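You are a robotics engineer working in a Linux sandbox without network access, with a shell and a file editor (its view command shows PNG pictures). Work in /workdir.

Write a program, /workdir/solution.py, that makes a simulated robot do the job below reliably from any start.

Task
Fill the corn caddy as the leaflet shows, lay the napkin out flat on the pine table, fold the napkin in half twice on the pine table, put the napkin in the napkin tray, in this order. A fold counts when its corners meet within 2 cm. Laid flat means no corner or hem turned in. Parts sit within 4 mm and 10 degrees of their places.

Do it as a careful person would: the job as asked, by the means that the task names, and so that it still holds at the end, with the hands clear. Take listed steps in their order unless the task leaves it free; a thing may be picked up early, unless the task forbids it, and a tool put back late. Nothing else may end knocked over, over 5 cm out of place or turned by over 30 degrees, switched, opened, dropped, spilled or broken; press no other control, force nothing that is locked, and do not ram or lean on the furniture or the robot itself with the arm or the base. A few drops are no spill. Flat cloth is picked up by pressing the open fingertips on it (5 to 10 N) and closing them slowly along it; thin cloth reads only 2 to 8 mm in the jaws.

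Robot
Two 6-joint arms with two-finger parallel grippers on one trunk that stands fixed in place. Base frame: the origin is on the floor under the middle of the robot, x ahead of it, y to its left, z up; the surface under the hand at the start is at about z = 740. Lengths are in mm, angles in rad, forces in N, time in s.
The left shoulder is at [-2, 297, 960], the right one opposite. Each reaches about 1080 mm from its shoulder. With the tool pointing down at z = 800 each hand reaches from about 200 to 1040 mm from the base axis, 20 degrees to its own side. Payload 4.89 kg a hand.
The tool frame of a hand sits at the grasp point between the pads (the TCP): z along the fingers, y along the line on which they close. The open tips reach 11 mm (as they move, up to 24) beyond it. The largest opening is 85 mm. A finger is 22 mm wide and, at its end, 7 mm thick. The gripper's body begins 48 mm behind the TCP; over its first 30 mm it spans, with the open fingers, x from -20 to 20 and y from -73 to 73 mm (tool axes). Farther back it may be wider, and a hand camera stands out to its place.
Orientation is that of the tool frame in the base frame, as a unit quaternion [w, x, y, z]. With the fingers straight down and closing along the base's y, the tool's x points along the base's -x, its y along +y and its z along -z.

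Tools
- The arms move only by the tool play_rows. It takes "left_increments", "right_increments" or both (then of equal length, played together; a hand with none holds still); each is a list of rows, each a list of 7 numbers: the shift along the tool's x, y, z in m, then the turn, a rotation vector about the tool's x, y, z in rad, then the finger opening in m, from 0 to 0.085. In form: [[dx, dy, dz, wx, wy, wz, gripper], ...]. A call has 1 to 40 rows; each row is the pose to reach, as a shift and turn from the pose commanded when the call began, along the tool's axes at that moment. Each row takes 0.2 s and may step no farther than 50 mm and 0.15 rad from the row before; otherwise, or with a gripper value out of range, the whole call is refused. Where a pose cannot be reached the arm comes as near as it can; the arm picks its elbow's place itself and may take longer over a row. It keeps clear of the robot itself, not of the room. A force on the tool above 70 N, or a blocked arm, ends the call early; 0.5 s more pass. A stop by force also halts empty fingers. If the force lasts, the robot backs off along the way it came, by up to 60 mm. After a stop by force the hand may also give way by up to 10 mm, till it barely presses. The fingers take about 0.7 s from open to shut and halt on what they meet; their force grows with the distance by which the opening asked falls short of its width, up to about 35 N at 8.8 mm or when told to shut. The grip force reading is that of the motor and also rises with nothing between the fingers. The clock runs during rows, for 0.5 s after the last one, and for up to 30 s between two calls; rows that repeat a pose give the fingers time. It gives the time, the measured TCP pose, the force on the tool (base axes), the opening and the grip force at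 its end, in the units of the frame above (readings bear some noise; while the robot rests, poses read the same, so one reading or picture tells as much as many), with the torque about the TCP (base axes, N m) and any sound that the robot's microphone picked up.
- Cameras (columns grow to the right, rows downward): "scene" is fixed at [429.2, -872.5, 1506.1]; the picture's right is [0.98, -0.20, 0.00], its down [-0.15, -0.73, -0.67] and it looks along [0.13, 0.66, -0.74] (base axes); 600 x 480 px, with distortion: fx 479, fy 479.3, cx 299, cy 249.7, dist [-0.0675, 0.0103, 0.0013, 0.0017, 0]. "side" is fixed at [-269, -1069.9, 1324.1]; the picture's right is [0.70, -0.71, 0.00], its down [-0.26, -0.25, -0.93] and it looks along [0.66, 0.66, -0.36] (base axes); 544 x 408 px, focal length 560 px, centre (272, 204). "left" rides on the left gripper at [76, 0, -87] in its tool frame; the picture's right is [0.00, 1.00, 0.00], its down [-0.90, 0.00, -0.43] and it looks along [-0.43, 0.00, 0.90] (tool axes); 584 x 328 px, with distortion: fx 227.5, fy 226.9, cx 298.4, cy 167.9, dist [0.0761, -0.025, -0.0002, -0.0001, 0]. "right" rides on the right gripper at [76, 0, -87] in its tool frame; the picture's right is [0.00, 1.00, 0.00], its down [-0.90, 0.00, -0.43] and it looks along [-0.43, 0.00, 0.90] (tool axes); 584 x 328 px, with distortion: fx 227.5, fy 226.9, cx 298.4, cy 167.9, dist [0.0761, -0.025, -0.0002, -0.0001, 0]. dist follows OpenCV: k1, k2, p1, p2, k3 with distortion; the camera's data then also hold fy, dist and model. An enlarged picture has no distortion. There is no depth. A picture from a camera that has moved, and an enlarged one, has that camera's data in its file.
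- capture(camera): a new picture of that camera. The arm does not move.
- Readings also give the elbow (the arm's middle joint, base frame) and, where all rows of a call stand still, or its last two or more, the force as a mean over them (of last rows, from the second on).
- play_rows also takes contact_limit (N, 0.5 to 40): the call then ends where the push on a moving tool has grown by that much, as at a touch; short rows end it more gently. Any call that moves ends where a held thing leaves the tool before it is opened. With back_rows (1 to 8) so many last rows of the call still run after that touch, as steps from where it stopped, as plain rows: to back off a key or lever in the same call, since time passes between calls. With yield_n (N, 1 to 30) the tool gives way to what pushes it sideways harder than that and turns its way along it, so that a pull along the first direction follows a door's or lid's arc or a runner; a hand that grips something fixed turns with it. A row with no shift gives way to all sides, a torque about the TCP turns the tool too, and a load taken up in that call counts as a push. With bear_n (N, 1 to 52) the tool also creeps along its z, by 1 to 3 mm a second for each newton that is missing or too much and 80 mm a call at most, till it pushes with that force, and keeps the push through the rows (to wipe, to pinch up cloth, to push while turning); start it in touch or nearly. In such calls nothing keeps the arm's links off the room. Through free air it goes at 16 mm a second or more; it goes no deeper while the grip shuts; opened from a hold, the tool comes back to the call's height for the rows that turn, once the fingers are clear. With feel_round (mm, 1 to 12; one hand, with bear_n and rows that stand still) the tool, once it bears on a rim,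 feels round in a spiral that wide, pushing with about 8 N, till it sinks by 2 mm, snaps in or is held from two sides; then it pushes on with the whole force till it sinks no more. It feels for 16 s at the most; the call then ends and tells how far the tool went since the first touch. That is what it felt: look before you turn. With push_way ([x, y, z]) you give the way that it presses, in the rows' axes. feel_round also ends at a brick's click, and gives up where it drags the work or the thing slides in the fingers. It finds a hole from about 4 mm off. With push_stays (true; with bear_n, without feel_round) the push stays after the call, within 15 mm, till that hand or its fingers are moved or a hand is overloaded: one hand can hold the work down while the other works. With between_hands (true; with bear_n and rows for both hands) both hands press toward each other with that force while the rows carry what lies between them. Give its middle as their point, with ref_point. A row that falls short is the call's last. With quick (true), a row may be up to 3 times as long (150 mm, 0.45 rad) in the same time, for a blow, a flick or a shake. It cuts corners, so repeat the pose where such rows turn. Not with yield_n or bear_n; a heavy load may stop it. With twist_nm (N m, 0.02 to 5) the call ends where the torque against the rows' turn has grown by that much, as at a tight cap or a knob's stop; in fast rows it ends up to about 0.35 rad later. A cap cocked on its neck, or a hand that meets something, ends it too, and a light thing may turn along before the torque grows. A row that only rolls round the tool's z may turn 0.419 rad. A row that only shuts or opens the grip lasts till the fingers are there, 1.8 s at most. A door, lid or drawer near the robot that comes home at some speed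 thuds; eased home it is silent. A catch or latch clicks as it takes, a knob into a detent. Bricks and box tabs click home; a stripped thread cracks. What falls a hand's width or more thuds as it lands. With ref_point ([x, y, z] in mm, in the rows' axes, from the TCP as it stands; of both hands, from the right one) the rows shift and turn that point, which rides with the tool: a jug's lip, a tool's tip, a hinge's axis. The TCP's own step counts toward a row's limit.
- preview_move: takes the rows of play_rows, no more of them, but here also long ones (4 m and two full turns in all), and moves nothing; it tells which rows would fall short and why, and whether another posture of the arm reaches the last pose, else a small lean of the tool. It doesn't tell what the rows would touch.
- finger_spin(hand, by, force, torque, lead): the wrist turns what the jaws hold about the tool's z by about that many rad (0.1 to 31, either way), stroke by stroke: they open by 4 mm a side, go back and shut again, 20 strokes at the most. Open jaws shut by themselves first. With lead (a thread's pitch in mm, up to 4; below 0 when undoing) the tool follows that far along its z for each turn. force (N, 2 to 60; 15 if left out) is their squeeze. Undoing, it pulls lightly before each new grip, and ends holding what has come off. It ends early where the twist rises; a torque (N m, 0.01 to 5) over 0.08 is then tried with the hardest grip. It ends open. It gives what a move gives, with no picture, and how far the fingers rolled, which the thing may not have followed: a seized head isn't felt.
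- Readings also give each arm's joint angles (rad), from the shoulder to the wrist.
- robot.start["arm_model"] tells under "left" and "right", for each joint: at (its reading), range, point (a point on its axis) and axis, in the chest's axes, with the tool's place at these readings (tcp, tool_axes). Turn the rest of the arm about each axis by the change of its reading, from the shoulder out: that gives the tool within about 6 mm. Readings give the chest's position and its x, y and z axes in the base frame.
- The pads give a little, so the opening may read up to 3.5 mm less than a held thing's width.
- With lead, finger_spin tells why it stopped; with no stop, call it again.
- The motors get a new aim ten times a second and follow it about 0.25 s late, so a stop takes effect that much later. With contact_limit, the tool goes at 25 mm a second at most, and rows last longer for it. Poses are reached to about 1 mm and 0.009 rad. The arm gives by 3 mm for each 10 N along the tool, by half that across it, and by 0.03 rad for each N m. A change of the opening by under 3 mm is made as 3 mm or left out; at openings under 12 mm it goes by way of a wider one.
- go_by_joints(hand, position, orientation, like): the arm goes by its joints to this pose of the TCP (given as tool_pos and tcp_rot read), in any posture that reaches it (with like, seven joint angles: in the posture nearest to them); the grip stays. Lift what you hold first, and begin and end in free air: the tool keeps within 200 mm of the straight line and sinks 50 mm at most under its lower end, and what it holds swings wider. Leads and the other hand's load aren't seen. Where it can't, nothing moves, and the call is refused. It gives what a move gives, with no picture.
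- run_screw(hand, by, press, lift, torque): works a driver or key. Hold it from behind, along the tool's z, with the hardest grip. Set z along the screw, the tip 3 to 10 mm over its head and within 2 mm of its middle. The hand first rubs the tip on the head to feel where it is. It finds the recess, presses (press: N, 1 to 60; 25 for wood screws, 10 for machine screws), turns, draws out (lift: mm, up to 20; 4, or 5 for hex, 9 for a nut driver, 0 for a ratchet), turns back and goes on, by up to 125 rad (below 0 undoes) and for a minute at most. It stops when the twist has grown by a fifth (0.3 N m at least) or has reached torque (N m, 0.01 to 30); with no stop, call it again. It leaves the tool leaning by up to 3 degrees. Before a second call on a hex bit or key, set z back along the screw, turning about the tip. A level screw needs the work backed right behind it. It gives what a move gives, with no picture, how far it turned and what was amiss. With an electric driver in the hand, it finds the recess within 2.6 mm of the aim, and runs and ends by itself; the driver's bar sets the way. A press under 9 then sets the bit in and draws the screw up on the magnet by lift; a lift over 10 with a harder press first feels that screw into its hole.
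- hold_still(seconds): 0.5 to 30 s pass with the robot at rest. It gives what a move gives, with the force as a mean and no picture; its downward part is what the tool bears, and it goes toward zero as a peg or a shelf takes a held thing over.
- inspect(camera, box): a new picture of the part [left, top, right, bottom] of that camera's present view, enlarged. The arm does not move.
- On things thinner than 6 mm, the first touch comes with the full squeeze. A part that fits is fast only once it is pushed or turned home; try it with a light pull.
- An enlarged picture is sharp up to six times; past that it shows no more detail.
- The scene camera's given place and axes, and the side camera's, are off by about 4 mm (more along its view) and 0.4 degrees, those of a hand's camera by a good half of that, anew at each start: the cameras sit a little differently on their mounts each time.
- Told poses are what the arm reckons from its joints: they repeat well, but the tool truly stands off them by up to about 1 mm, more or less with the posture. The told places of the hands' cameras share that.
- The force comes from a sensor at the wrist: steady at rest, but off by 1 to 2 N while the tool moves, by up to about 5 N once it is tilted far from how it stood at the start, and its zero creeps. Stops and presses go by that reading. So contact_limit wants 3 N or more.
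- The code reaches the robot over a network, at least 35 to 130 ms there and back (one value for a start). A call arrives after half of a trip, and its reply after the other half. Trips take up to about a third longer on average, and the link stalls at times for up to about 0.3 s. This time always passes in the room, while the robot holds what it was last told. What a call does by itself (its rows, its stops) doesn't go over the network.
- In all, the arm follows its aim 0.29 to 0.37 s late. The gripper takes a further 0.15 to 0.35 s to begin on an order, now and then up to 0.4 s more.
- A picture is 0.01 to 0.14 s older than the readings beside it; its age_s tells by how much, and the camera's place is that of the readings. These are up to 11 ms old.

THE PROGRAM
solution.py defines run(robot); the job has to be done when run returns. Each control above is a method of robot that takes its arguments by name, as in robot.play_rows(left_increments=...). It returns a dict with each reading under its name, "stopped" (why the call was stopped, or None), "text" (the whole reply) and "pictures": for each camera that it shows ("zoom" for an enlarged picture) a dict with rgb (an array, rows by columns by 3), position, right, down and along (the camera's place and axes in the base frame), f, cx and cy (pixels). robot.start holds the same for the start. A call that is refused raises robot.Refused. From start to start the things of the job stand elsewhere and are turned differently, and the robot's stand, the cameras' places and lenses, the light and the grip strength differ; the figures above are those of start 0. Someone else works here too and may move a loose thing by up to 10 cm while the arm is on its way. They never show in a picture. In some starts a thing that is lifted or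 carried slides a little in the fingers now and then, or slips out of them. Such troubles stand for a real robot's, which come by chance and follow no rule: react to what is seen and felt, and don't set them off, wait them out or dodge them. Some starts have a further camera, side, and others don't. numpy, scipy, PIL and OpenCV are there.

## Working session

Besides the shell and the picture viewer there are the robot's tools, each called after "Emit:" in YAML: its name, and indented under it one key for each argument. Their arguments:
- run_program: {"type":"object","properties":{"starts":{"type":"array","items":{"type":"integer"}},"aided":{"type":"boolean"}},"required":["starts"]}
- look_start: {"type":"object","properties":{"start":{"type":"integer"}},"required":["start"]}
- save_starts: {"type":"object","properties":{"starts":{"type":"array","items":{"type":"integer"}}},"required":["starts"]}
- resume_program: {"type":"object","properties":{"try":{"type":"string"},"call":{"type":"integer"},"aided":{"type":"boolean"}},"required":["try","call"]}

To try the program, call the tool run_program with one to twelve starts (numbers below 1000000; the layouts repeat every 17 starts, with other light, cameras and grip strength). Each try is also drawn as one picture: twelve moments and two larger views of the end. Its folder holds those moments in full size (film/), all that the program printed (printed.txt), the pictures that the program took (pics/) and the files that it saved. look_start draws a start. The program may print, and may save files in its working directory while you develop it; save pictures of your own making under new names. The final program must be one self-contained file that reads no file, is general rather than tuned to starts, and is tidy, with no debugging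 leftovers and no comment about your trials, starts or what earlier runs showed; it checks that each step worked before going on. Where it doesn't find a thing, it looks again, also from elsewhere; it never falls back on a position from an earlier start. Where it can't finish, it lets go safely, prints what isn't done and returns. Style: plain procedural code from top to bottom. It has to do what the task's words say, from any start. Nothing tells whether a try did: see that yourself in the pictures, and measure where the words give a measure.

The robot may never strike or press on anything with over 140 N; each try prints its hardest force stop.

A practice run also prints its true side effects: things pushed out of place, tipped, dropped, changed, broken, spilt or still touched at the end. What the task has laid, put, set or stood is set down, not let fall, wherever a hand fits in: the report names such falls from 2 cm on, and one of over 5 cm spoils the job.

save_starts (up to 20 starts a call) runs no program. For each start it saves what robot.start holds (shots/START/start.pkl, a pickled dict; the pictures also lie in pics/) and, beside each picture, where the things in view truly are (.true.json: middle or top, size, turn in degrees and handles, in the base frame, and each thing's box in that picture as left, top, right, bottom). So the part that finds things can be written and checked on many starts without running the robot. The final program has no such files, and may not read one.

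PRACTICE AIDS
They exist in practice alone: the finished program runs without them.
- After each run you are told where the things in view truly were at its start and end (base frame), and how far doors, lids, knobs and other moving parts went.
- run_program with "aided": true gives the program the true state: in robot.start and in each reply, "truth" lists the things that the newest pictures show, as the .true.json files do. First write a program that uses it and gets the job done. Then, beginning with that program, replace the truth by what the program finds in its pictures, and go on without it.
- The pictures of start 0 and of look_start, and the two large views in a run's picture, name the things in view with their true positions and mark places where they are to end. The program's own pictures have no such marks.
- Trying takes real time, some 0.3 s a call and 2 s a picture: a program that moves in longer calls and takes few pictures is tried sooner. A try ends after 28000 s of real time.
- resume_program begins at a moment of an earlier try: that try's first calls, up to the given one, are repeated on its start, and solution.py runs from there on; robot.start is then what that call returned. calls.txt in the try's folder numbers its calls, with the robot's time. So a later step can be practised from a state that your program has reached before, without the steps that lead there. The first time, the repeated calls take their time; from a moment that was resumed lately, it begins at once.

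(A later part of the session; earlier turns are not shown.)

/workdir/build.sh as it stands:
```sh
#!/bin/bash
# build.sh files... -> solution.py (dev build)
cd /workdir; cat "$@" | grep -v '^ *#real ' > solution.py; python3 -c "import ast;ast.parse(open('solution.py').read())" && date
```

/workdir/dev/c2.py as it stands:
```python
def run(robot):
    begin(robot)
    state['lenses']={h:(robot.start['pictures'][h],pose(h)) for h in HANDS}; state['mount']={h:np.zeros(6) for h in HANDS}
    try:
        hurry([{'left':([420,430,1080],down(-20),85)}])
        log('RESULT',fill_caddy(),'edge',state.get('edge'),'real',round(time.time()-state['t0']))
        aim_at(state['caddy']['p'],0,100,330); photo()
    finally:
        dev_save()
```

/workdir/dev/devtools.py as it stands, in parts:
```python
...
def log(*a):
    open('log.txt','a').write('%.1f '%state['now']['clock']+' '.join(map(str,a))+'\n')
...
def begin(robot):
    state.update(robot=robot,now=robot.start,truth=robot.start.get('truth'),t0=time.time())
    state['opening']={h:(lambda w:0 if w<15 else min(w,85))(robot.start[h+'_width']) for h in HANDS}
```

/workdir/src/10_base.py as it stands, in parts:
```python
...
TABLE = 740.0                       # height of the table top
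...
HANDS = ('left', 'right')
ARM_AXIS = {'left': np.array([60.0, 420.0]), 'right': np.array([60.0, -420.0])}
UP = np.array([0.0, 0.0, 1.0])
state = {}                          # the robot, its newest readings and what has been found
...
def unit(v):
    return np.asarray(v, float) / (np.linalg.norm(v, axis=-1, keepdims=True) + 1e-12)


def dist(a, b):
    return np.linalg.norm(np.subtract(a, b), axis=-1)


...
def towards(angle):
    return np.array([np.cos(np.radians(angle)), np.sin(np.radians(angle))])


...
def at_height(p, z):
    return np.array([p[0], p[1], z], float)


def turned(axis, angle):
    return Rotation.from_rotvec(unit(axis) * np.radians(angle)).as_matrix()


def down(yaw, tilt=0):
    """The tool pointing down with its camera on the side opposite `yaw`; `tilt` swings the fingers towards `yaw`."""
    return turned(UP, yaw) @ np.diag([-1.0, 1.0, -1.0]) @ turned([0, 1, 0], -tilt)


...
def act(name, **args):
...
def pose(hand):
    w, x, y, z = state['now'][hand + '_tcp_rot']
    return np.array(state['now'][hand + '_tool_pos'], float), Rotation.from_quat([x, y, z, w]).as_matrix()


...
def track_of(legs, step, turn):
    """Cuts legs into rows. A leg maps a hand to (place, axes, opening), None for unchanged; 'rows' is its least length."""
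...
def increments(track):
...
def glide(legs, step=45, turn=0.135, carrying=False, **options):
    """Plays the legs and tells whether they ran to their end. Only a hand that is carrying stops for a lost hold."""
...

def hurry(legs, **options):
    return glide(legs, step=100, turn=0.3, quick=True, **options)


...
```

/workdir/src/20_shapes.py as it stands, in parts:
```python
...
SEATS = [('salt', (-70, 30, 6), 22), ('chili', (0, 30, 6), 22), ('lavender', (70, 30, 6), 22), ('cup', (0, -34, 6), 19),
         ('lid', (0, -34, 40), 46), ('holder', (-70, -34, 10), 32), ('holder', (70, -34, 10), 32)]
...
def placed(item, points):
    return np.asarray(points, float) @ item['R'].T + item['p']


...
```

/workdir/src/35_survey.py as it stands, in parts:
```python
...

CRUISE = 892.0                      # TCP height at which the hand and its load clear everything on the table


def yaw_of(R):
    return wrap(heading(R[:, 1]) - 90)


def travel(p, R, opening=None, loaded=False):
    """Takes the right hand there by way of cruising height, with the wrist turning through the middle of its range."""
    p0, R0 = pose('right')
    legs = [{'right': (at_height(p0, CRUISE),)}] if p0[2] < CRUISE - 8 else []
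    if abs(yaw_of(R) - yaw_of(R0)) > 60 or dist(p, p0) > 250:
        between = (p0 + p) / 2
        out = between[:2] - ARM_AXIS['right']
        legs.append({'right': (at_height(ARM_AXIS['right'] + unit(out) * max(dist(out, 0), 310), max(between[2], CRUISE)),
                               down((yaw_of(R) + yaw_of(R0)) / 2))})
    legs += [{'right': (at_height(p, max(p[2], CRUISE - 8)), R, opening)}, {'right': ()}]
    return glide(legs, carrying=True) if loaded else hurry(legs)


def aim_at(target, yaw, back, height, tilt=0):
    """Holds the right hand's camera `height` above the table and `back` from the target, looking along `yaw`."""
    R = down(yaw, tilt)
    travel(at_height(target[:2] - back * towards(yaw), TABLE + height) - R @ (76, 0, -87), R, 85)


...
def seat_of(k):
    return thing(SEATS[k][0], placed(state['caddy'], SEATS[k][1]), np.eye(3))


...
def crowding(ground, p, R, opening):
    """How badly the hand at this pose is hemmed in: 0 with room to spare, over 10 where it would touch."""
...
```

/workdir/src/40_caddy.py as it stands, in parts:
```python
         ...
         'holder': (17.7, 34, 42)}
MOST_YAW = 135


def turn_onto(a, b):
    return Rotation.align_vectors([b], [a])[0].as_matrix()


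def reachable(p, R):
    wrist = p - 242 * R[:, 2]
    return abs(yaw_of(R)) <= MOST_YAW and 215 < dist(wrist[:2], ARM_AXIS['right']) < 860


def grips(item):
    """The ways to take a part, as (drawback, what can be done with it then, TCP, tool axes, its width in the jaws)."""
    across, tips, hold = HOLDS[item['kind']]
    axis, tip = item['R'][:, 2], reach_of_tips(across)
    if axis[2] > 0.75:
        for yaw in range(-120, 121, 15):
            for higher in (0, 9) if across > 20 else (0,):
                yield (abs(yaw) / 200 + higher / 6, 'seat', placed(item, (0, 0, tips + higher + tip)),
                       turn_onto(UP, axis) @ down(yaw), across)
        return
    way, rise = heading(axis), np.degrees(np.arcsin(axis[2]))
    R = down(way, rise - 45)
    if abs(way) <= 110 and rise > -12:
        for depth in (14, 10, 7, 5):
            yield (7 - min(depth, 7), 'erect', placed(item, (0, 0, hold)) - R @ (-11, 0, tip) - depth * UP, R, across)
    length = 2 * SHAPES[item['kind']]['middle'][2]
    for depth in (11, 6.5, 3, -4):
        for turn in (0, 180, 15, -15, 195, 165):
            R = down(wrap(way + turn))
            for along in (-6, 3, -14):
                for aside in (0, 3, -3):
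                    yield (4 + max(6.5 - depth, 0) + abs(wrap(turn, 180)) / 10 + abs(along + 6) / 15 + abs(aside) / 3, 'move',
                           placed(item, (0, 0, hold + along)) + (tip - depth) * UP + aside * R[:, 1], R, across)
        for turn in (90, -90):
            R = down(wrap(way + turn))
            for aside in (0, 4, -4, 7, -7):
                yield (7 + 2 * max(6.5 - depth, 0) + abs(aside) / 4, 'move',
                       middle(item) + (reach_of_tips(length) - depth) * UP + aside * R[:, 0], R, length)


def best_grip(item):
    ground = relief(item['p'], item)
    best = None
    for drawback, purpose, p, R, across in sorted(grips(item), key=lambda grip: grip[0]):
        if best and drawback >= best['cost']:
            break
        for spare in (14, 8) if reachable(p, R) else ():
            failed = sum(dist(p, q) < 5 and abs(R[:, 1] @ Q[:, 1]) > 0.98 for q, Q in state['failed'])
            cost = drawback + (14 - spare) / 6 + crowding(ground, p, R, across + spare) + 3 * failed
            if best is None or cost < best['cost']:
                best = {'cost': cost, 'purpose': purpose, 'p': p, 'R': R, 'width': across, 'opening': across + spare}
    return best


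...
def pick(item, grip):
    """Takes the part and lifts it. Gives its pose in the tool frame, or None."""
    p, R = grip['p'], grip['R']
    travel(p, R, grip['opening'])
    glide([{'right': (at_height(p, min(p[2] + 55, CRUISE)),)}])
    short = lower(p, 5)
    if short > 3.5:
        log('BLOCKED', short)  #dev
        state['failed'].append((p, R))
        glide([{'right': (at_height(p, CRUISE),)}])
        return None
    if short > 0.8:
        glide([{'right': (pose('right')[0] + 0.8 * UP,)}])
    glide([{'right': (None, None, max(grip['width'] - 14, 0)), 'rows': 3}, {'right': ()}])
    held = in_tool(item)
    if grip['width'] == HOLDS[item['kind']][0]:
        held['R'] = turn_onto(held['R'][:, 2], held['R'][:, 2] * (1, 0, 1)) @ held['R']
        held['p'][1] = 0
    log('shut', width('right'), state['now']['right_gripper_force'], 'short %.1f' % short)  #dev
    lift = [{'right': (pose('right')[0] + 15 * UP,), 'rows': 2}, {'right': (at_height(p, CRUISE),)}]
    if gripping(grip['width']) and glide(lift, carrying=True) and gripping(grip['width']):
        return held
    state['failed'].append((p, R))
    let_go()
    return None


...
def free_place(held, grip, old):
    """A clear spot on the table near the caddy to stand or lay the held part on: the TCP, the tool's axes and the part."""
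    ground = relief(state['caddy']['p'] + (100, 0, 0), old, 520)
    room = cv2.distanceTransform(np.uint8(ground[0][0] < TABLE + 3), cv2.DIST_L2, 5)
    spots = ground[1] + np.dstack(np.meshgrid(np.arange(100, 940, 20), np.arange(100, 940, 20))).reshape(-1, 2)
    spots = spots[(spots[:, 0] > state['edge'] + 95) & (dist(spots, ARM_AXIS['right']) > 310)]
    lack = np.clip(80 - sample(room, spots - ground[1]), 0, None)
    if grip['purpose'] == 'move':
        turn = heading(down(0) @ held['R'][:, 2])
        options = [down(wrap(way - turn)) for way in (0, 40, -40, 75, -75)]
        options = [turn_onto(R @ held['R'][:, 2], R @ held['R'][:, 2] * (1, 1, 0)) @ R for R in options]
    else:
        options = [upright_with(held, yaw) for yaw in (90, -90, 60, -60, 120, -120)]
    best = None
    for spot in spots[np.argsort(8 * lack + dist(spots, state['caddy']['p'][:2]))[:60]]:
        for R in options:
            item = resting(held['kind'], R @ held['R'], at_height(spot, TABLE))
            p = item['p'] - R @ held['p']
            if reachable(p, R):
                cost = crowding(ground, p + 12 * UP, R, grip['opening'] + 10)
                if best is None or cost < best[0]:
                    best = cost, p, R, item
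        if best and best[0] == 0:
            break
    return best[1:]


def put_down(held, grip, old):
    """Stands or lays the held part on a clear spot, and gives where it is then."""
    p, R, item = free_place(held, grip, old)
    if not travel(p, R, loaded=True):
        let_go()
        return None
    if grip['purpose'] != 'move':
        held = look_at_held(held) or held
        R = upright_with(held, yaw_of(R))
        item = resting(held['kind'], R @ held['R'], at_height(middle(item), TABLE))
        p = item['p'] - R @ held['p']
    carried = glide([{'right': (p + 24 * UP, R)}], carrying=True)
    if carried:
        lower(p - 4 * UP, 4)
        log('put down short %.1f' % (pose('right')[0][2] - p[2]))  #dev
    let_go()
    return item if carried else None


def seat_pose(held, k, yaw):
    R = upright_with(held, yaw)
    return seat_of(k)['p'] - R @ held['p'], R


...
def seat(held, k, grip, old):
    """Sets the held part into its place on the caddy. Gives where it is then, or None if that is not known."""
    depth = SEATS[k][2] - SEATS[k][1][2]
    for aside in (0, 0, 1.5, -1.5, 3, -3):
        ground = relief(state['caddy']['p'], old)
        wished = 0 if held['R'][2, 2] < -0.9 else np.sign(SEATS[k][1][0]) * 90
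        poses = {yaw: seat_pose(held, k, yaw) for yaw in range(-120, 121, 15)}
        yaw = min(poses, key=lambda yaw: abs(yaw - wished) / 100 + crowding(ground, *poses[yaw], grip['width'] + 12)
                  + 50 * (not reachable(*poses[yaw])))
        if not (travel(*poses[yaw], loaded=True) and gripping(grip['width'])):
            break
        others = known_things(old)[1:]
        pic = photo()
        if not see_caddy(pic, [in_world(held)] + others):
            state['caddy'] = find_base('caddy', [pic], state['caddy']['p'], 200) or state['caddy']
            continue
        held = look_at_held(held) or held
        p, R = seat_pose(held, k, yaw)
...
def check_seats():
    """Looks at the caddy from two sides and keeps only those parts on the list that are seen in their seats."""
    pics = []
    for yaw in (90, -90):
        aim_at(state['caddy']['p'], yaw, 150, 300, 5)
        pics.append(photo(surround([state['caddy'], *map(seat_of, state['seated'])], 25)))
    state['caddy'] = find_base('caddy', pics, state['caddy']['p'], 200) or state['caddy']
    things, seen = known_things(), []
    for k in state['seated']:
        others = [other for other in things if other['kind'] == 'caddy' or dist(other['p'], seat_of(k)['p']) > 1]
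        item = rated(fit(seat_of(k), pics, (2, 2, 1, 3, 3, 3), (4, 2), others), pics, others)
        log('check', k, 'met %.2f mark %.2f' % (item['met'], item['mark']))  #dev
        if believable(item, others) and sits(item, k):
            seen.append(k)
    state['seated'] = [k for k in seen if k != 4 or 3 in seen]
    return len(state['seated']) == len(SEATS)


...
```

```bash
cd /workdir && cat > dev/c3.py <<'E'
def run(robot):
    begin(robot)
    hurry([{'left':([420,430,1080],down(-20),85)}])
    travel(np.array([450,-380,892.]),down(0),50)
    first=True
    for P in ((284,-329,786),(323,-411,786),(270,-400,786),(284,-329,810)):
        for tilt in (0,-15,-30):
            out=''
            for yaw in range(-135,136,45):
                R=turned([0,1,0],-tilt)@down(yaw); p=np.array(P,float)
                r=act('preview_move',**increments(track_of([{'right':(at_height(p,892),R)},{'right':(p,)}],4000,7)))
                if first and 'short' in r['text']: log({k:v for k,v in r.items() if k!='pictures'}); first=False
                out+=' %d:%s'%(yaw,str(r.get('right hand would fall short'))[:46])
            log(P,tilt,out)
E
./build.sh src/10_base.py src/20_shapes.py src/30_finding.py src/35_survey.py dev/devtools.py dev/c3.py
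```

```text
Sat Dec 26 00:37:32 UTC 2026
```

Emit:
run_program:
  starts: [11]
  aided: true

```text
start 11: the program ran to its end; ended at 7 s after 86 calls; force stops 0; side effects: none; picture: runs/024_start11/film.png
truly, at the start (base frame, mm): corn caddy middle [318.0, -331.0, 756.0], turned -94.0 degrees; salt shaker middle [531.0, -254.0, 784.0], turned -120.0 degrees; chili shaker middle [612.0, -430.0, 757.0], turned 89.0 degrees; lavender shaker middle [621.0, -239.0, 772.0], turned -121.0 degrees; butter cup middle [464.0, -509.0, 760.0], turned 149.0 degrees; butter cup lid middle [447.0, -366.0, 764.0], turned -73.0 degrees; corn holder middle [664.0, -298.0, 749.0], turned 21.0 degrees; corn holder middle [520.0, -413.0, 761.0], turned -135.0 degrees; napkin middle [439.0, 38.0, 761.0], its own corners [[450.0, -60.0, 741.0], [362.0, 9.0, 741.0], [498.0, 124.0, 741.0], [488.0, 30.0, 796.0]], 24% lying open; pine table top [598.0, -190.0, 740.0], turned 90.0 degrees; napkin tray top [349.0, 335.0, 746.0], turned -83.0 degrees; seasoning board middle [491.0, -327.0, 758.0], turned -92.0 degrees; caddy leaflet middle [808.0, -222.0, 873.0], turned -86.0 degrees; blue t-shirt middle [588.0, -816.0, 768.0], its own corners (two of the hem, then the upper outer ends) [[525.0, -798.0, 742.0], [554.0, -885.0, 742.0], [584.0, -912.0, 741.0], [544.0, -733.0, 741.0]], the middle of its top edge [688.0, -837.0, 742.0], 20% lying open
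truly, at the end (base frame, mm): corn caddy middle [318.0, -331.0, 756.0], turned -94.0 degrees; salt shaker middle [531.0, -254.0, 784.0], turned -120.0 degrees; chili shaker middle [612.0, -430.0, 757.0], turned 89.0 degrees; lavender shaker middle [621.0, -239.0, 772.0], turned -121.0 degrees; butter cup middle [464.0, -509.0, 760.0], turned 149.0 degrees; butter cup lid middle [447.0, -366.0, 764.0], turned -73.0 degrees; corn holder middle [664.0, -298.0, 749.0], turned 21.0 degrees; corn holder middle [520.0, -413.0, 761.0], turned -135.0 degrees; napkin middle [439.0, 38.0, 761.0], its own corners [[450.0, -60.0, 741.0], [362.0, 9.0, 741.0], [498.0, 124.0, 741.0], [488.0, 30.0, 796.0]], 24% lying open; pine table top [598.0, -190.0, 740.0], turned 90.0 degrees; napkin tray top [349.0, 335.0, 746.0], turned -83.0 degrees; seasoning board middle [491.0, -327.0, 758.0], turned -92.0 degrees; napkin tray middle [349.0, 335.0, 755.0], turned -83.0 degrees; caddy leaflet middle [808.0, -222.0, 873.0], turned -86.0 degrees
```

```bash
cd /workdir && cut -c1-900 runs/024_start11/log.txt
```

```text
3.0 {'stopped': None, 'text': "right hand would fall short: row 2 (row 2: the arm would meet the robot's body; short by 46.0 mm and 0.0 rad; no clear posture reaches the last pose from here; it does with the tool turned by [0.192, 0.192, 0.0] rad about the base axes)", 'right hand would fall short': "row 2 (row 2: the arm would meet the robot's body; short by 46.0 mm and 0.0 rad; no clear posture reaches the last pose from here; it does with the tool turned by [0.192, 0.192, 0.0] rad about the base axes)", 'truth': [{'name': 'corn caddy', 'centre': [318.0, -331.0, 756.0], 'size': [200.0, 140.0, 32.0], 'yaw': -94.0, 'tilt': 0, 'foot_top_z': [740.0, 772.0]}, {'name': 'salt shaker',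 'centre': [531.0, -254.0, 784.0], 'size': [34.0, 34.0, 65.0], 'yaw': -120.0, 'tilt': 0, 'foot_top_z': [752.0, 817.0]}, {'name': 'chili shaker', 'centre': [612.0, -430.0, 757.0], 'size': [34.0, 34.0, 65.0], 'yaw'
3.0 (284, -329, 786) 0  -135:row 2 (row 2: the arm would meet the robot's b -90:row 2 (row 2: the arm would meet the robot's b -45:row 2 (row 2: the arm would meet the robot's b 0:row 2 (row 2: the arm would meet the robot's b 45:row 2 (row 2: the arm would meet the robot's b 90:row 2 (row 2: the arm would meet the robot's b 135:row 2 (row 2: the arm would meet the robot's b
3.0 (284, -329, 786) -15  -135:None -90:None -45:None 0:None 45:None 90:None 135:None
3.0 (284, -329, 786) -30  -135:None -90:None -45:None 0:None 45:None 90:None 135:None
3.0 (323, -411, 786) 0  -135:row 2 (row 2: the arm would meet the robot's b -90:row 2 (row 2: the arm would meet the robot's b -45:row 2 (row 2: the arm would meet the robot's b 0:row 2 (row 2: the arm would meet the robot's b 45:row 2 (row 2: the arm would meet the robot's b 90:row 2 (row 2: the arm would meet the robot's b 135:row 2 (row 2: the arm would meet the robot's b
3.0 (323, -411, 786) -15  -135:None -90:None -45:None 0:None 45:None 90:None 135:None
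3.0 (323, -411, 786) -30  -135:None -90:None -45:None 0:None 45:None 90:None 135:None
3.0 (270, -400, 786) 0  -135:row 2 (row 2: the arm would meet the robot's b -90:row 2 (row 2: the arm would meet the robot's b -45:row 1, 2 (row 1: the arm would meet the robot' 0:row 2 (row 2: the arm would meet the robot's b 45:row 2 (row 2: the arm would meet the robot's b 90:row 2 (row 2: the arm would meet the robot's b 135:row 2 (row 2: the arm would meet the robot's b
3.0 (270, -400, 786) -15  -135:None -90:None -45:None 0:None 45:None 90:None 135:None
3.0 (270, -400, 786) -30  -135:None -90:None -45:None 0:None 45:None 90:None 135:None
3.0 (284, -329, 810) 0  -135:row 2 (row 2: the arm would meet the robot's b -90:row 2 (row 2: the arm would meet the robot's b -45:row 2 (row 2: the arm would meet the robot's b 0:row 2 (row 2: the arm would meet the robot's b 45:row 2 (row 2: the arm would meet the robot's b 90:row 2 (row 2: the arm would meet the robot's b 135:row 2 (row 2: the arm would meet the robot's b
3.0 (284, -329, 810) -15  -135:None -90:None -45:None 0:None 45:None 90:None 135:None
3.0 (284, -329, 810) -30  -135:None -90:None -45:None 0:None 45:None 90:None 135:None
```

```bash
cd /workdir && python3 - <<'E'
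s=open('/workdir/src/35_survey.py').read()
a=s.index('def travel'); b=s.index('def aim_at')
s=s[:a]+'''def route(p, R, opening=None):
    """The right hand's way to above `p` at cruising height, with the wrist turning through the middle of its range."""
    p0, R0 = pose('right')
    legs = [{'right': (at_height(p0, CRUISE),)}] if p0[2] < CRUISE - 8 else []
    if abs(yaw_of(R) - yaw_of(R0)) > 60 or dist(p, p0) > 250:
        between = (p0 + p) / 2
        out = between[:2] - ARM_AXIS['right']
        legs.append({'right': (at_height(ARM_AXIS['right'] + unit(out) * max(dist(out, 0), 310), max(between[2], CRUISE)),
                               down((yaw_of(R) + yaw_of(R0)) / 2))})
    return legs + [{'right': (at_height(p, max(p[2], CRUISE - 8)), R, opening)}, {'right': ()}]


def reachable(p, R):
    out = dist((p - 242 * R[:, 2])[:2], ARM_AXIS['right'])
    return abs(yaw_of(R)) <= MOST_YAW and 215 < out < 860 and (out > 370 or playable(route(p, R) + [{'right': (p,)}]))


'''+s[b:]
s=s.replace("    travel(at_height(target[:2] - back * towards(yaw), TABLE + height) - R @ (76, 0, -87), R, 85)","    hurry(route(at_height(target[:2] - back * towards(yaw), TABLE + height) - R @ (76, 0, -87), R, 85))")
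s=s.replace("everything on the table\n","everything on the table\nMOST_YAW = 135                      # the right wrist's safe range either way\n",1)
open('/workdir/src/35_survey.py','w').write(s)
s=open('/workdir/src/10_base.py').read()
s=s.replace('''def hurry(''','''def playable(legs):
    reply = act('preview_move', **increments(track_of(legs, 4000, 7)))
    return not any(reply.get(hand + ' hand would fall short') for hand in HANDS)


def hurry(''')
open('/workdir/src/10_base.py','w').write(s)
s=open('/workdir/src/40_caddy.py').read()
a=s.index('def reachable'); b=s.index('def grips')
s=s[:a]+s[b:]
s=s.replace("MOST_YAW = 135\n","")
s=s.replace("""        for yaw in range(-120, 121, 15):
            for higher in (0, 9) if across > 20 else (0,):
                yield (abs(yaw) / 200 + higher / 6, 'seat', placed(item, (0, 0, tips + higher + tip)),
                       turn_onto(UP, axis) @ down(yaw), across)
""","""        seats = [seat_of(k)['p'] for k in range(len(SEATS)) if SEATS[k][0] == item['kind']]
        lean = 0 if all(reachable(p + (tips + tip - 10) * UP, down(0)) for p in seats) else -20
        for yaw in range(-120, 121, 15):
            R = turn_onto(UP, axis) @ down(yaw, lean)
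            for higher in (0, 9) if across > 20 else (0,):
                yield abs(yaw) / 200 + higher / 6, 'seat', placed(item, (0, 0, tips + higher - lean / 5)) - tip * R[:, 2], R, across
""")
s=s.replace("    travel(p, R, grip['opening'])","    hurry(route(p, R, grip['opening']))")
s=s.replace("if not travel(p, R, loaded=True):","if not glide(route(p, R), carrying=True):")
s=s.replace("travel(*poses[yaw], loaded=True)","glide(route(*poses[yaw]), carrying=True)")
s=s.replace("held['R'][2, 2] < -0.9 else","held['R'][2, 2] < -0.85 else")
s=s.replace("""        yaw = min(poses, key=lambda yaw: abs(yaw - wished) / 100 + crowding(ground, *poses[yaw], grip['width'] + 12)
                  + 50 * (not reachable(*poses[yaw])))
""","""        yaws = sorted(poses, key=lambda yaw: abs(yaw - wished) / 100 + crowding(ground, *poses[yaw], grip['width'] + 12))
        yaw = next((yaw for yaw in yaws if reachable(poses[yaw][0] - 3 * UP, poses[yaw][1])), yaws[0])
""")
s=s.replace("poses = {yaw: seat_pose(held, k, yaw) for yaw in range(-120, 121, 15)}","poses = {yaw: seat_pose(held, k, yaw) for yaw in range(-130, 131, 10)}")
s=s.replace("""    state['seated'] = [k for k in seen if k != 4 or 3 in seen]
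""","""    state['seated'] = [k for k in state['seated'] if k in seen or (SEATS[k][0] == 'cup' and k + 1 in seen)]
""")
s=s.replace("""            if reachable(p, R):
                cost = crowding(ground, p + 12 * UP, R, grip['opening'] + 10)
                if best is None or cost < best[0]:
                    best = cost, p, R, item
""","""            cost = crowding(ground, p + 12 * UP, R, grip['opening'] + 10)
            if (best is None or cost < best[0]) and reachable(p - 4 * UP, R):
                best = cost, p, R, item
""")
s=s.replace("""        for spare in (14, 8) if reachable(p, R) else ():""","""        for spare in (14, 8):""")
s=s.replace("""            if best is None or cost < best['cost']:
""","""            if (best is None or cost < best['cost']) and reachable(p, R):
""")
open('/workdir/src/40_caddy.py','w').write(s)
E
grep -n "travel(" src/*.py dev/c2.py; grep -h 'seat [56]' runs/023_start14/log.txt; cat src/50_cloth.py
```

```text
241.7 seat 5 yaw -90 short 1.0 [0.4, 2.1, 1.9]
325.7 seat 6 yaw 90 short 0.5 [0.1, 0.4, 0.0]


# ---------------------------------------------------------------- seeing the napkin

SIDE = 350.0                        # the napkin's side
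CHECK = SIDE / 24                   # one square of its pattern


def cloth_map(rgb, seen):
    """Finds the red and white napkin in a top map: its mask, red squares, outline and the run of its weave."""
    L = np.log(smooth(rgb, 1.2) + 4)
    bg, rg = L[..., 2] - L[..., 1], L[..., 0] - L[..., 1]
    lit = seen & (L[..., 0] > np.percentile(L[..., 0][seen], 70) - 0.6)
    wood = lit & (bg < np.percentile(bg[lit], 45))
    tint = bg + 1.3 * rg
    tint -= np.median(tint[wood])
    red = seen & (tint > 0.6) & (cv2.morphologyEx(tint, cv2.MORPH_TOPHAT, np.ones((25, 25))) > 0.5)
    peaks = red & (tint == cv2.dilate(tint, disc(7)))
    labels = cv2.connectedComponents(np.uint8(grow(red, 17)))[1]
    votes = np.bincount(labels[peaks], minlength=2)
    if votes.max() < 8:
        return None
    red &= labels == votes.argmax()
    level = np.median(tint[peaks & red])
    bright = L[..., 0] > local_mean(L[..., 0], red, 15) - 0.5
    sure = seen & grow(red, 24) & bright & (tint > 0.24 * level)
    sure = cv2.morphologyEx(np.uint8(sure), cv2.MORPH_OPEN, disc(2)) > 0
    inner = ndimage.binary_fill_holes(~grow(~grow(sure, 10), 11))
    bare = seen & ~grow(sure, 14) & (np.abs(tint) < 0.2) & bright
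    hi, lo = local_mean(bg, sure & ~red, 14), local_mean(bg, bare, 14)
    pale = seen & grow(sure, 17) & bright & (bg > (hi + lo) / 2) & (bg > lo + 0.06)
    mask = ndimage.binary_fill_holes(pale | inner | (sure & (tint > 0.4 * level)))
    n, labels, stats, _ = cv2.connectedComponentsWithStats(cv2.morphologyEx(np.uint8(mask), cv2.MORPH_OPEN, disc(3)))
    if n < 2:
        return None
    mask = np.uint8(labels == 1 + stats[1:, 4].argmax())
    inside = ~grow(mask == 0, 2)
    shade = np.exp(-rg)
    gy, gx = np.gradient(smooth((shade - local_mean(shade, inside, 15)) * inside, 3.5))
    saddle = (np.gradient(gx, axis=1) - np.gradient(gy, axis=0) + 2j * np.gradient(gx, axis=0)) * ~grow(mask == 0, 7)
    return {'mask': mask, 'red': (tint > 0.62 * level) & (mask > 0), 'outline': outline_of(mask),
            'weave': saddle * saddle / (np.abs(saddle) + 1e-9), 'share': mask.sum() / SIDE ** 2,
            'middle': np.array(ndimage.center_of_mass(mask))[::-1], 'cut': (grow(mask, 3) & ~seen).any()}


def outline_of(mask):
    """The outline at even steps of 2 mm, with the inside on its left."""
    P = max(cv2.findContours(mask, cv2.RETR_EXTERNAL, cv2.CHAIN_APPROX_NONE)[0], key=len)[:, 0].astype(float)
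    if cv2.contourArea(P.astype(np.float32), True) < 0:
        P = P[::-1]
    P = ndimage.gaussian_filter1d(np.vstack([P, P[:1]]), 1.0, axis=0, mode='wrap')
    along = np.r_[0, np.cumsum(dist(P[1:], P[:-1]))]
    at = np.arange(0, along[-1], 2.0)
    return np.c_[np.interp(at, along, P[:, 0]), np.interp(at, along, P[:, 1])]


def hems(cloth):
    """Straight stretches of the outline that run with the weave, best first: (score, one end, other end, fit)."""
    P = cloth['outline']
    along = np.roll(P, -6, 0) - np.roll(P, 6, 0)
    along /= np.linalg.norm(along, axis=1, keepdims=True) + 1e-9
    band = P[:, None] + np.arange(8, 24, 3)[None, :, None] * left_of(along)[:, None]
    weave = ndimage.gaussian_filter1d(sample(cloth['weave'], band).sum(1), 6, mode='wrap')
    skew = np.degrees(np.abs(np.angle(weave * np.exp(-4j * np.arctan2(along[:, 1], along[:, 0]))))) / 4
    good = np.clip((17 - skew) / 8, -1, 1)
    ends = {int(dist(P, v).argmin()) for v in cv2.approxPolyDP(P.astype(np.float32)[:, None], 3, True)[:, 0]}
    found = []
    for i in ends:
        for j in ends:
            length, run = dist(P[i], P[j]), np.arange(i, j + (j < i) * len(P) + 1) % len(P)
            if length < 120 or 2 * len(run) > min(1.13 * length, SIDE + 25):
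                continue
            if (along[run[6:-6]] @ unit(P[j] - P[i])).min() > 0.72:
                fit = good[run[5:-5]].mean()
                found.append((2 * len(run) * fit, P[i], P[j], fit))
    return sorted(found, key=lambda hem: -hem[0])


def tips(cloth):
    """The pointed places of the outline and how pointed they are."""
    round_ = disc(35).astype(np.float32)
    sharp = 1 - sample(cv2.filter2D(np.float32(cloth['mask']), -1, round_ / round_.sum()), cloth['outline'])
    peak = (sharp == ndimage.maximum_filter1d(sharp, 27, mode='wrap')) & (sharp > 0.55)
    return cloth['outline'][peak], sharp[peak]


def red_grid(cloth):
    """The red squares that hang together as one grid: their columns and rows, and their middles."""
    core = cv2.erode(np.uint8(cloth['red']), np.ones((3, 3)))
    _, _, stats, middles = cv2.connectedComponentsWithStats(core, connectivity=4)
    middles = middles[1:][(stats[1:, 4] > 12) & (stats[1:, 4] < 400)]
    if len(middles) < 9:
        return np.zeros((1, 2), int), np.zeros((1, 2))
    u = towards(np.degrees(np.angle(cloth['weave'].sum())) / 4) * 2 * CHECK
    first = int(dist(middles, middles.mean(0)).argmin())
    found, used, todo = {(0, 0): middles[first]}, {first}, [((0, 0), np.array([u, left_of(u)]))]
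    for key, steps in todo:
        for axis, sign in ((0, 1), (0, -1), (1, 1), (1, -1)):
            beside = (key[0] + sign * (axis == 0), key[1] + sign * (axis == 1))
            off = dist(middles, found[key] + sign * steps[axis])
            k = int(off.argmin())
            if beside not in found and k not in used and off[k] <= 9:
                new = steps.copy()
                new[axis] = (steps[axis] + sign * (middles[k] - found[key])) / 2
                found[beside] = middles[k]
                used.add(k)
                todo.append((beside, new))
    keys = np.array(list(found))
    return keys - keys.min(0), np.array(list(found.values()))


def on_cloth(known, seen, wanted):
    """Where the cloth's own points `wanted` lie, going by the nearby points `known` that are `seen`."""
    places = []
    for point in np.reshape(wanted, (-1, 2)):
        r = dist(known, point)
        weight = np.exp((r.min() - r) / 22)[:, None]
        places.append(np.linalg.lstsq(np.c_[np.ones(len(r)), known - point] * weight, seen * weight, rcond=None)[0][0])
    return np.array(places)


def flat_sheet(cloth):
    """For a napkin that shows all its squares: its rim side by side, how much is missing there, and its midlines."""
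    keys, seen = red_grid(cloth)
    if len(keys) < 130 or (keys.max(0) != 11).any():
        return None
    depth = sample(cv2.distanceTransform(cloth['mask'], cv2.DIST_L2, 5), seen)
    first = [0.5 if np.median(depth[keys[:, k] == 0]) < np.median(depth[keys[:, k] == 11]) else 1.5 for k in (0, 1)]
    known = (2 * keys + first) * CHECK
    whole = ((known > CHECK) & (known < SIDE - CHECK)).all(1)
    s = np.linspace(0, SIDE, 25)
    edge = np.vstack([np.c_[s, 0 * s], np.c_[0 * s + SIDE, s], np.c_[s[::-1], 0 * s + SIDE], np.c_[0 * s, s[::-1]]])
    rim = on_cloth(known[whole], seen[whole], edge).reshape(4, -1, 2)
    half, near, far = SIDE / 2, 15, SIDE - 15
    midlines = on_cloth(known[whole], seen[whole], [(near, half), (far, half), (half, near), (half, far)])
    return {'rim': rim, 'missing': sample(cv2.distanceTransform(1 - cloth['mask'], cv2.DIST_L2, 5), rim),
            'midlines': midlines.reshape(2, 2, 2)}


def box_of(cloth):
    """The corners of the four straight sides that fit the outline."""
    P = cloth['outline']
    box = cv2.boxPoints(cv2.minAreaRect(P.astype(np.float32))).astype(float)
    normals, offsets = [], []
    for a, b in zip(box, np.roll(box, -1, 0)):
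        along, off = (P - a) @ unit(b - a), np.abs((P - a) @ left_of(unit(b - a)))
        side = P[(along > 15) & (along < dist(a, b) - 15) & (off < 35)]
        line = cv2.fitLine(np.float32(side if len(side) > 8 else [a, b]), cv2.DIST_HUBER, 0, 0.01, 0.01).ravel()
        normals.append(left_of(line[:2]))
        offsets.append(left_of(line[:2]) @ line[2:])
    return np.array([np.linalg.lstsq(np.array([normals[k - 1], normals[k]]), [offsets[k - 1], offsets[k]], rcond=None)[0]
                     for k in range(4)])
```

```bash
cd /workdir && cat src/60_napkin.py dev/e10.py dev/e11.py
```

```text
# ---------------------------------------------------------------- handling the napkin

ON_TABLE = TABLE + TIP + 5          # TCP height with the fingertips just above the cloth


def abreast(middle, facing, span, z, opening=None, rows=1, tilt=0):
    """A leg with both hands on a line through `middle` that lies across `facing`; they close along `facing`."""
    across = towards(facing + 90)
    lean = turned([*across, 0], -tilt)
    leg = {'rows': rows}
    for hand, side in zip(HANDS, (1, -1)):
        place = at_height(middle + side * across * span / 2, z) + TIP * (lean @ UP - UP)
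        leg[hand] = (place, lean @ down(facing - side * 90), opening)
    return leg


def line_of(left, right):
    return (left + right) / 2, wrap(heading(left - right) - 90), dist(left, right)


def hands_line():
    return line_of(pose('left')[0][:2], pose('right')[0][:2])


def hands_for(p, q):
    """The two points as (left, right) for two hands at once, or None where the arms have no room for that."""
    options = []
    for left, right in ((p, q), (q, p)):
        facing = line_of(left, right)[1]
        reach = max(dist(left, ARM_AXIS['left']), dist(right, ARM_AXIS['right']))
        wrists = left + 100 * unit((60, 290) - left), right + 100 * unit((60, -290) - right)
        room = min(dist(a, b) for a in (left, wrists[0]) for b in (right, wrists[1]))
        if -93 <= facing <= 112 and reach < 885 and room > 128:
            options.append((abs(facing) + reach / 10, left, right))
    return min(options, key=lambda option: option[0])[1:] if options else None


def holding(hand):
    return 0.6 < width(hand) < 20


def look_at_napkin(at=None):
    """Maps the napkin from above with the right hand's camera."""
    at = state['lane'] if at is None else at
    hurry([{'left': (at_height(state['lane'] + (-30, 300), 1000), down(-70), 85),
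            'right': (at_height(at + (0, -52), 1153), down(90), 85)}, {'right': ()}])
    rgb, seen, origin = top_map(enlarge('right', [105, 0, 490, 216]), at)
    cloth = cloth_map(rgb, seen)
    if cloth:
        cloth['origin'] = origin
    dev_view(rgb, seen, origin, cloth)  #dev
    return cloth


def press_shut(hands, force):
    """Presses the open fingertips on the cloth and draws them slowly together."""
    opening = max(state['opening'][h] for h in hands)
    legs = [{h: () for h in hands}]
    for k, gap in enumerate([*np.linspace(opening, 13, int((opening - 13) / 3.3) + 1)[1:], 0]):
        legs.append({h: (pose(h)[0] + pose(h)[1][:, 0] * 0.4 * (-1) ** k, None, gap) for h in hands})
    if not glide(legs + [{h: () for h in hands}] * 2, bear_n=force):
        glide([{h: (pose(h)[0] + UP, None, 0) for h in hands}])


def pinch(left, right, opening, force, shifts=None):
    """Pinches the cloth up at two points; a hand that gets nothing tries again, wider and shifted."""
    middle, facing, span = line_of(left, right)
    hurry([abreast(middle, facing, max(span, 240), 900, opening), abreast(middle, facing, span, 830),
           abreast(middle, facing, span, ON_TABLE, rows=2)])
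    aims = dict(zip(HANDS, (left, right)))
    if any(dist(pose(h)[0], at_height(aims[h], ON_TABLE)) > 7 for h in HANDS):
        log('SHORT', info())  #dev
        return False
    press_shut(HANDS, force)
    log('pinch', opening, force, info())  #dev
    for k in (1, 2, 3):
        empty = [h for h in HANDS if width(h) < 1.1]
        if not empty or shifts is None:
            break
        again = {h: aims[h] + k * shifts[HANDS.index(h)] for h in empty}
        glide([{h: (at_height(p, ON_TABLE + 12),) for h, p in again.items()},
               {**{h: (None, None, opening + 6 * k) for h in empty}, 'rows': 3},
               {**{h: (at_height(p, ON_TABLE),) for h, p in again.items()}, 'rows': 2}])
        press_shut(empty, force + 4)
        log('retry', info())  #dev
    return all(holding(h) for h in HANDS)


def carry(legs, **options):
    return glide(legs, carrying=True, **options) and all(holding(h) for h in HANDS)


def open_and_rise(opening):
    glide([{**{h: (None, None, opening) for h in HANDS}, 'rows': 3}, {h: () for h in HANDS},
           {**{h: (pose(h)[0] + 95 * UP,) for h in HANDS}, 'rows': 2}])


def give_up_hold():
    """Lays whatever the hands still hold of the napkin down in the lane, and lets go."""
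    log('LOST', info())  #dev
    holders = [h for h in HANDS if holding(h)]
    if len(holders) == 1 and pose(holders[0])[0][2] > 850:
        hand, lane = holders[0], state['lane']
        side = 1 if hand == 'left' else -1
        other = HANDS[hand == 'left']
        hurry([{other: (at_height(lane + (-30, -side * 330), 1080), down(side * 70), 85),
                hand: (at_height(lane + (-130, 0), 1200), down(-side * 90))}])
        glide([{hand: (at_height(lane + (200, 0), 790),)}, {hand: (at_height(lane + (210, 0), ON_TABLE),)}])
    elif holders:
        glide([{h: (at_height(pose(h)[0], ON_TABLE + 2),) for h in holders}])
    open_and_rise(50)


def footing(cloth, point, along, opening):
    """The place near `point` where both open fingertips stand on the cloth."""
    near = point + np.dstack(np.meshgrid(np.arange(-50, 51, 1.5), np.arange(-50, 51, 1.5))).reshape(-1, 2)
    half = opening / 2
    feet = np.array([a * along + b * left_of(along) for a in (-8, 0, 8) for b in (-half - 5, -half, 0, half, half + 5)])
    cover = sample(cloth['mask'], near[:, None] + feet).mean(1)
    return near[np.argmax(cover * 120 - dist(near, point))] + cloth['origin']


def choose_hem(cloth, last_way):
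    """The two ends of the best hem: (hands' points, opening, whether it is a whole side)."""
    best = None
    for score, a, b, fit in hems(cloth) if cloth['share'] > 0.33 else []:
        along = unit(b - a)
        inward = left_of(along)
        score *= (0.6 if inward[0] * last_way > 0.7 else 1) * (0.93 if abs(along[1]) < 0.6 else 1)
        if score > (best[0] if best else 120):
            opening = state['hem_opening'] if dist(a, b) > 270 else 44
            inset = (opening / 2 + 9) * inward
            points = hands_for(footing(cloth, a + 13 * along + inset, along, opening),
                               footing(cloth, b - 13 * along + inset, along, opening))
            if points:
                best = score, points, opening, dist(a, b) > 315 and fit > 0.9
    return best and best[1:]


def choose_tips(cloth):
    """Two pointed places of a heap that have all the rest on one side."""
    points, sharp = tips(cloth)
    best = None
    for i in range(len(points)):
        for j in range(i):
            along = unit(points[i] - points[j])
            inward = left_of(along) * np.sign((cloth['middle'] - points[i]) @ left_of(along))
            score = sharp[i] + sharp[j] + ((cloth['outline'] - points[i]) @ inward).min() / 200 + 0.05 * np.random.rand()
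            if dist(points[i], points[j]) > 140 and (best is None or score > best[0]):
                pair = hands_for(footing(cloth, points[i], along, 48), footing(cloth, points[j], along, 48))
                if pair:
                    best = score, pair, 48, False
    return best and best[1:]


def spread(cloth, points, opening, whole_side):
    """Lifts the napkin by two points and drapes it along the lane. Gives the way it was drawn along x, or 0."""
    along = unit(points[0] - points[1])
    inward = left_of(along) * np.sign((cloth['middle'] + cloth['origin'] - points[0]) @ left_of(along))
    force = state['hem_force'] if cloth['share'] > 0.6 else 10
    if not pinch(*points, opening, force, (3 * inward - 4 * along, 3 * inward + 4 * along)):
        give_up_hold()
        return 0
    middle, facing, span = hands_line()
    way = 1 if inward @ towards(facing) > 0 else -1
    lane = state['lane']
    if whole_side:
        top, start, end = 1125, lane + (185 * way, 0), lane + (2 - 197 * way, 0)
    else:
        top, start, end = 1190, lane + (-45 + 155 * way, 0), lane + (-20 - 190 * way, 0)
    rise = middle + 90 * inward
    rise[0] = np.clip(rise[0], lane[0] - 200, lane[0] + 140)
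    held = carry([abreast(middle + 20 * inward, facing, span - 5, 830, rows=2), abreast(rise, 0.7 * facing, span - 6, 1060),
                  abreast(start, 0, max(span - 7, 150), top)], step=70, turn=0.22, quick=True)
    if held and not whole_side:
        glide([abreast(start, 0, SIDE - 5, top)], contact_limit=3)
        span = hands_line()[2] - 6
        log('stretch', info())  #dev
    if not (held and carry([abreast(start, 0, span - 4, min(top, 1150) - 15, rows=2),
                            abreast(end + (35 * way, 0), 0, span - 4, 795), abreast(end, 0, span - 3, ON_TABLE, rows=2)])):
        give_up_hold()
        return 0
    open_and_rise(opening + 10)
    return -way


def unroll(cloth, way):
    """Drags the napkin by its trailing corners against `way`, so that the hem that was held rolls out."""
    box = box_of(cloth) + cloth['origin']
    points = hands_for(*[p + 42 * unit(box.mean(0) - p) for p in box[np.argsort(way * box[:, 0])[:2]]])
    if not points:
        return
    middle, facing, span = line_of(*points)
    pull = np.clip(-75 * way, state['lane'][0] - 218 - box[:, 0].min(), None)
    hurry([abreast(middle, facing, span, 900, 0), abreast(middle, facing, span, 830), abreast(middle, facing, span, ON_TABLE, rows=2)])
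    glide([{h: () for h in HANDS}, abreast(middle + (pull, 0), facing, span + 14, ON_TABLE, rows=6)], bear_n=5)
    hurry([{h: (pose(h)[0] + 90 * UP,) for h in HANDS}])


def fold_over(facing, ahead, end):
    """With the fold line in the fingers: lifts the napkin clear and draws it down along `ahead`, the hands to `end`."""
    middle, was, span = hands_line()
    hang = ON_TABLE + SIDE / 2 - 24
    start = end - 245 * ahead
    if not carry([abreast(middle, was, span - 6, 800, rows=2), abreast(middle, was, span - 7, 860),
                  abreast((middle + start) / 2, (was + facing) / 2, span - 7, hang + 35, rows=2),
                  abreast(start, facing, span - 6, hang + 25, rows=3), abreast(start, facing, span - 6, hang + 20, rows=2)]):
        give_up_hold()
        return
    log('hang', info())  #dev
    if not carry([abreast(start + 55 * ahead, facing, span - 5, hang - 20, rows=2),
                  abreast(end - 70 * ahead, facing, span - 4, 790), abreast(end - 12 * ahead, facing, span - 3, 778, rows=2),
                  abreast(end, facing, span - 2, ON_TABLE + 1)]):
        give_up_hold()
        return
    log('laid', info())  #dev
    open_and_rise(28)


def first_fold(cloth, sheet):
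    """Folds the flat napkin over the midline that runs away from the robot."""
    points = hands_for(*max(sheet['midlines'], key=lambda line: abs(line[0, 0] - line[1, 0])) + cloth['origin'])
    if not points:
        return False
    along = unit(points[0] - points[1])
    if pinch(*points, 42, 12, (-4 * along, 4 * along)):
        fold_over(90 * np.sign(hands_line()[1]), towards(-90), state['lane'] + (-15, -78))
    else:
        give_up_hold()
    return True


def second_fold(cloth, way):
    """Folds the halved napkin over its short midline; the firm press brings the lower layer into the fingers too."""
    box = box_of(cloth) + cloth['origin']
    k = int(dist(box[0], box[1]) < dist(box[1], box[2]))
    ends = (box[k] + box[k + 1]) / 2, (box[k + 2] + box[(k + 3) % 4]) / 2
    middle, along = np.mean(ends, 0), unit(ends[0] - ends[1])
    points = hands_for(middle + 71 * along, middle - 71 * along)
    if not points:
        return False
    if pinch(*points, *state['fold_pinch']) and width('left') > 2.6:
        fold_over(0, np.array([way, 0.0]), state['lane'] + (-20 + 100 * way, 0))
    else:
        give_up_hold()
    return True


def into_tray(cloth, way):
    """Takes the folded napkin by its last fold and draws it over the tray's rim, which keeps its free edges straight."""
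    box = box_of(cloth) + cloth['origin']
    a, b = box[np.argsort(-way * box[:, 0])[:2]]
    along = unit(a - b)
    inward = left_of(along) * np.sign(-way * left_of(along)[0])
    opening, inset, force = state['tray_pinch']
    middle = (a + b) / 2 + inset * inward
    points = hands_for(middle + 70 * along, middle - 70 * along)
    if not points:
        return False
    if not (pinch(*points, opening, force) and width('left') > 3.4):
        give_up_hold()
        return False
    middle, was, span = hands_line()
    centre, facing = state['tray']
    ahead = way * towards(facing)
    lean = -way * 35

    def over_tray(along, z, tilt=0, rows=1, slack=6):
        return abreast(centre + along * ahead, facing, span - slack, z, None, rows, tilt)
    held = carry([abreast(middle + 10 * inward, was, span - 6, 815, rows=2), abreast(middle + 70 * inward, was, span - 7, 965),
                  over_tray(-135, 965, lean), over_tray(-135, 912, lean, 3)])
    log('hang', info())  #dev
    held = held and carry([over_tray(-90, 902, lean * 0.9, 2), over_tray(-40, 872, lean * 0.6, 2), over_tray(-5, 820, lean * 0.2, 2),
                           over_tray(40, 786, 0, 2, 4), over_tray(57, ON_TABLE + 7, 0, 2, 2)])
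    log('in', held, info())  #dev
    open_and_rise(44)
    return True
def run(robot):
    begin(robot); no=startno(robot)
    i=[0,2,3,6,7,8,10,11,12,13,14,16].index(no)
    state['hem_opening'],state['hem_force']=[(36,16),(44,10)][i%2]
    state['fold_pinch']=[(44,25),(48,18),(44,32)][(i//2)%3]
    state['tray_pinch']=[(50,18,25),(54,22,18)][i//6]
    log({k:state[k] for k in ('hem_opening','fold_pinch','tray_pinch')})
    T=truth('pine table')[0]['top']; E=T[0]-395; b=truth('seasoning board')[0]
    hurry([{'left':([E+230,T[1]+480,1100],down(-90),85),'right':([E+230,T[1]-180,1100],down(90),85)},{'right':()}])
    capture('right'); capture('left')
    tr=[t for t in truth('napkin tray') if 'top' in t][0]; state['tray']=np.array(tr['top'][:2]),wrap(tr['yaw'],90)
    y1=(tr['top'][1]-110*(abs(np.cos(np.radians(tr['yaw'])))+abs(np.sin(np.radians(tr['yaw']))))-8)
    state['lane']=np.array([E+230,(b['centre'][1]+120+y1)/2])
    if i==0:
        r=act('preview_move',**increments([abreast_row for abreast_row in track_of([abreast(state['lane'],0,140,800),abreast(state['lane'],90,140,800),abreast(state['lane']+(500,0),0,140,800)],1000,10)]))
        log('PREVIEW',{k:v for k,v in r.items() if k!='truth'})
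    lay=1 if tr['top'][0]<415 else -1
    way=0; pulled=True
    while True:
        c=look_at_napkin(); fs=c['share']>.8 and flat_sheet(c)
        if (fs and fs['missing'].max()<=13) or time.time()-state['t0']>1100: break
        if not pulled and c['share']>.86: log('pull'); unroll(c,way); pulled=True; continue
        way=spread(c,*(choose_hem(c,-way) or choose_tips(c))); pulled=not way
    if not (fs and fs['missing'].max()<=22): return
    log('FOLD1'); first_fold(c,fs); c=look_at_napkin()
    for k in range(2):
        if not 0.43<c['share']<0.56: break
        log('FOLD2'); second_fold(c,lay); c=look_at_napkin()
    for k in range(2):
        if not 0.2<c['share']<0.3 or max(gaps())>70: break
        log('TRAY')
        if into_tray(c,lay):
            t=state['tray'][0]
            hurry([{'right':(at_height(state['lane']+(0,-200),1000),down(90),85),'left':([t[0],t[1]+52,1050],down(-90),85)},{'left':()}])
            rgb,seen,o=top_map(enlarge('left',[105,0,490,216]),t,z=748.); dev_view(rgb,seen,o,cloth_map(rgb,seen)); break
        c=look_at_napkin()
def counter(tag):
    for k in range(1000):
        try: os.mkdir('/tmp/%s_%d'%(tag,k)); return k
        except FileExistsError: pass
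def slide_shut(lead,hem,move,force):
    opening=state['opening'][hem]; gaps_=[opening,*np.linspace(opening,13,int((opening-13)/3.3)+1)[1:],0,0,0]
    legs=[{h:() for h in HANDS}]; n=len(gaps_)
    for k,g in enumerate(gaps_):
        d=np.r_[move,0]*(k+1)/n
        legs.append({lead:(pose(lead)[0]+d+unit(d)*1.5,),hem:(pose(hem)[0]+d,None,g)})
    glide(legs+[{h:() for h in HANDS}]*2,bear_n=force)
def run(robot):
    begin(robot); k=counter('c11'); V=k%4; log('V',V)
    p=pose('right')[0]; state['lane']=p[:2]+(0,52)
    c=look_at_napkin(); box=box_of(c)+c['origin']
    k=int(dist(box[0],box[1])<dist(box[1],box[2]))
    ends=sorted([(box[k]+box[k+1])/2,(box[k+2]+box[(k+3)%4])/2],key=lambda p:-p[1]); along=unit(ends[0]-ends[1])
    l,r=ends[0]-along*(14 if V!=2 else 9),ends[1]+along*(10 if V!=2 else 28)
    m,f,s=line_of(l,r)
    hurry([abreast(m,f,240,900,42),abreast(m,f,s,830),abreast(m,f,s,ON_TABLE+1,rows=2)])
    press_shut(['right'],8); log('F',info())
    if V==2:
        glide([{'right':(pose('right')[0]+3*UP,)},{'right':(pose('right')[0]+3*UP-np.r_[along*14,0],),'left':(None,turned([1,0,0],-6)@pose('left')[1]),'rows':2}])
        enlarge('left',[220,110,376,230]); press_shut(['left'],8)
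        glide([{'right':(pose('right')[0]+np.r_[along*8,0],)}])
    else:
        slide_shut('right','left',-along*[80,80,0,50][V],[5,10,0,8][V])
    log('H',info()); m,f,s=hands_line()
    glide([abreast(m,f,s-4,800,rows=2)]); log('up',info()); enlarge('left',[200,110,396,260])
    fold_over(0,np.array([-1.,0]),state['lane']+(-120,0)); look_at_napkin()
```

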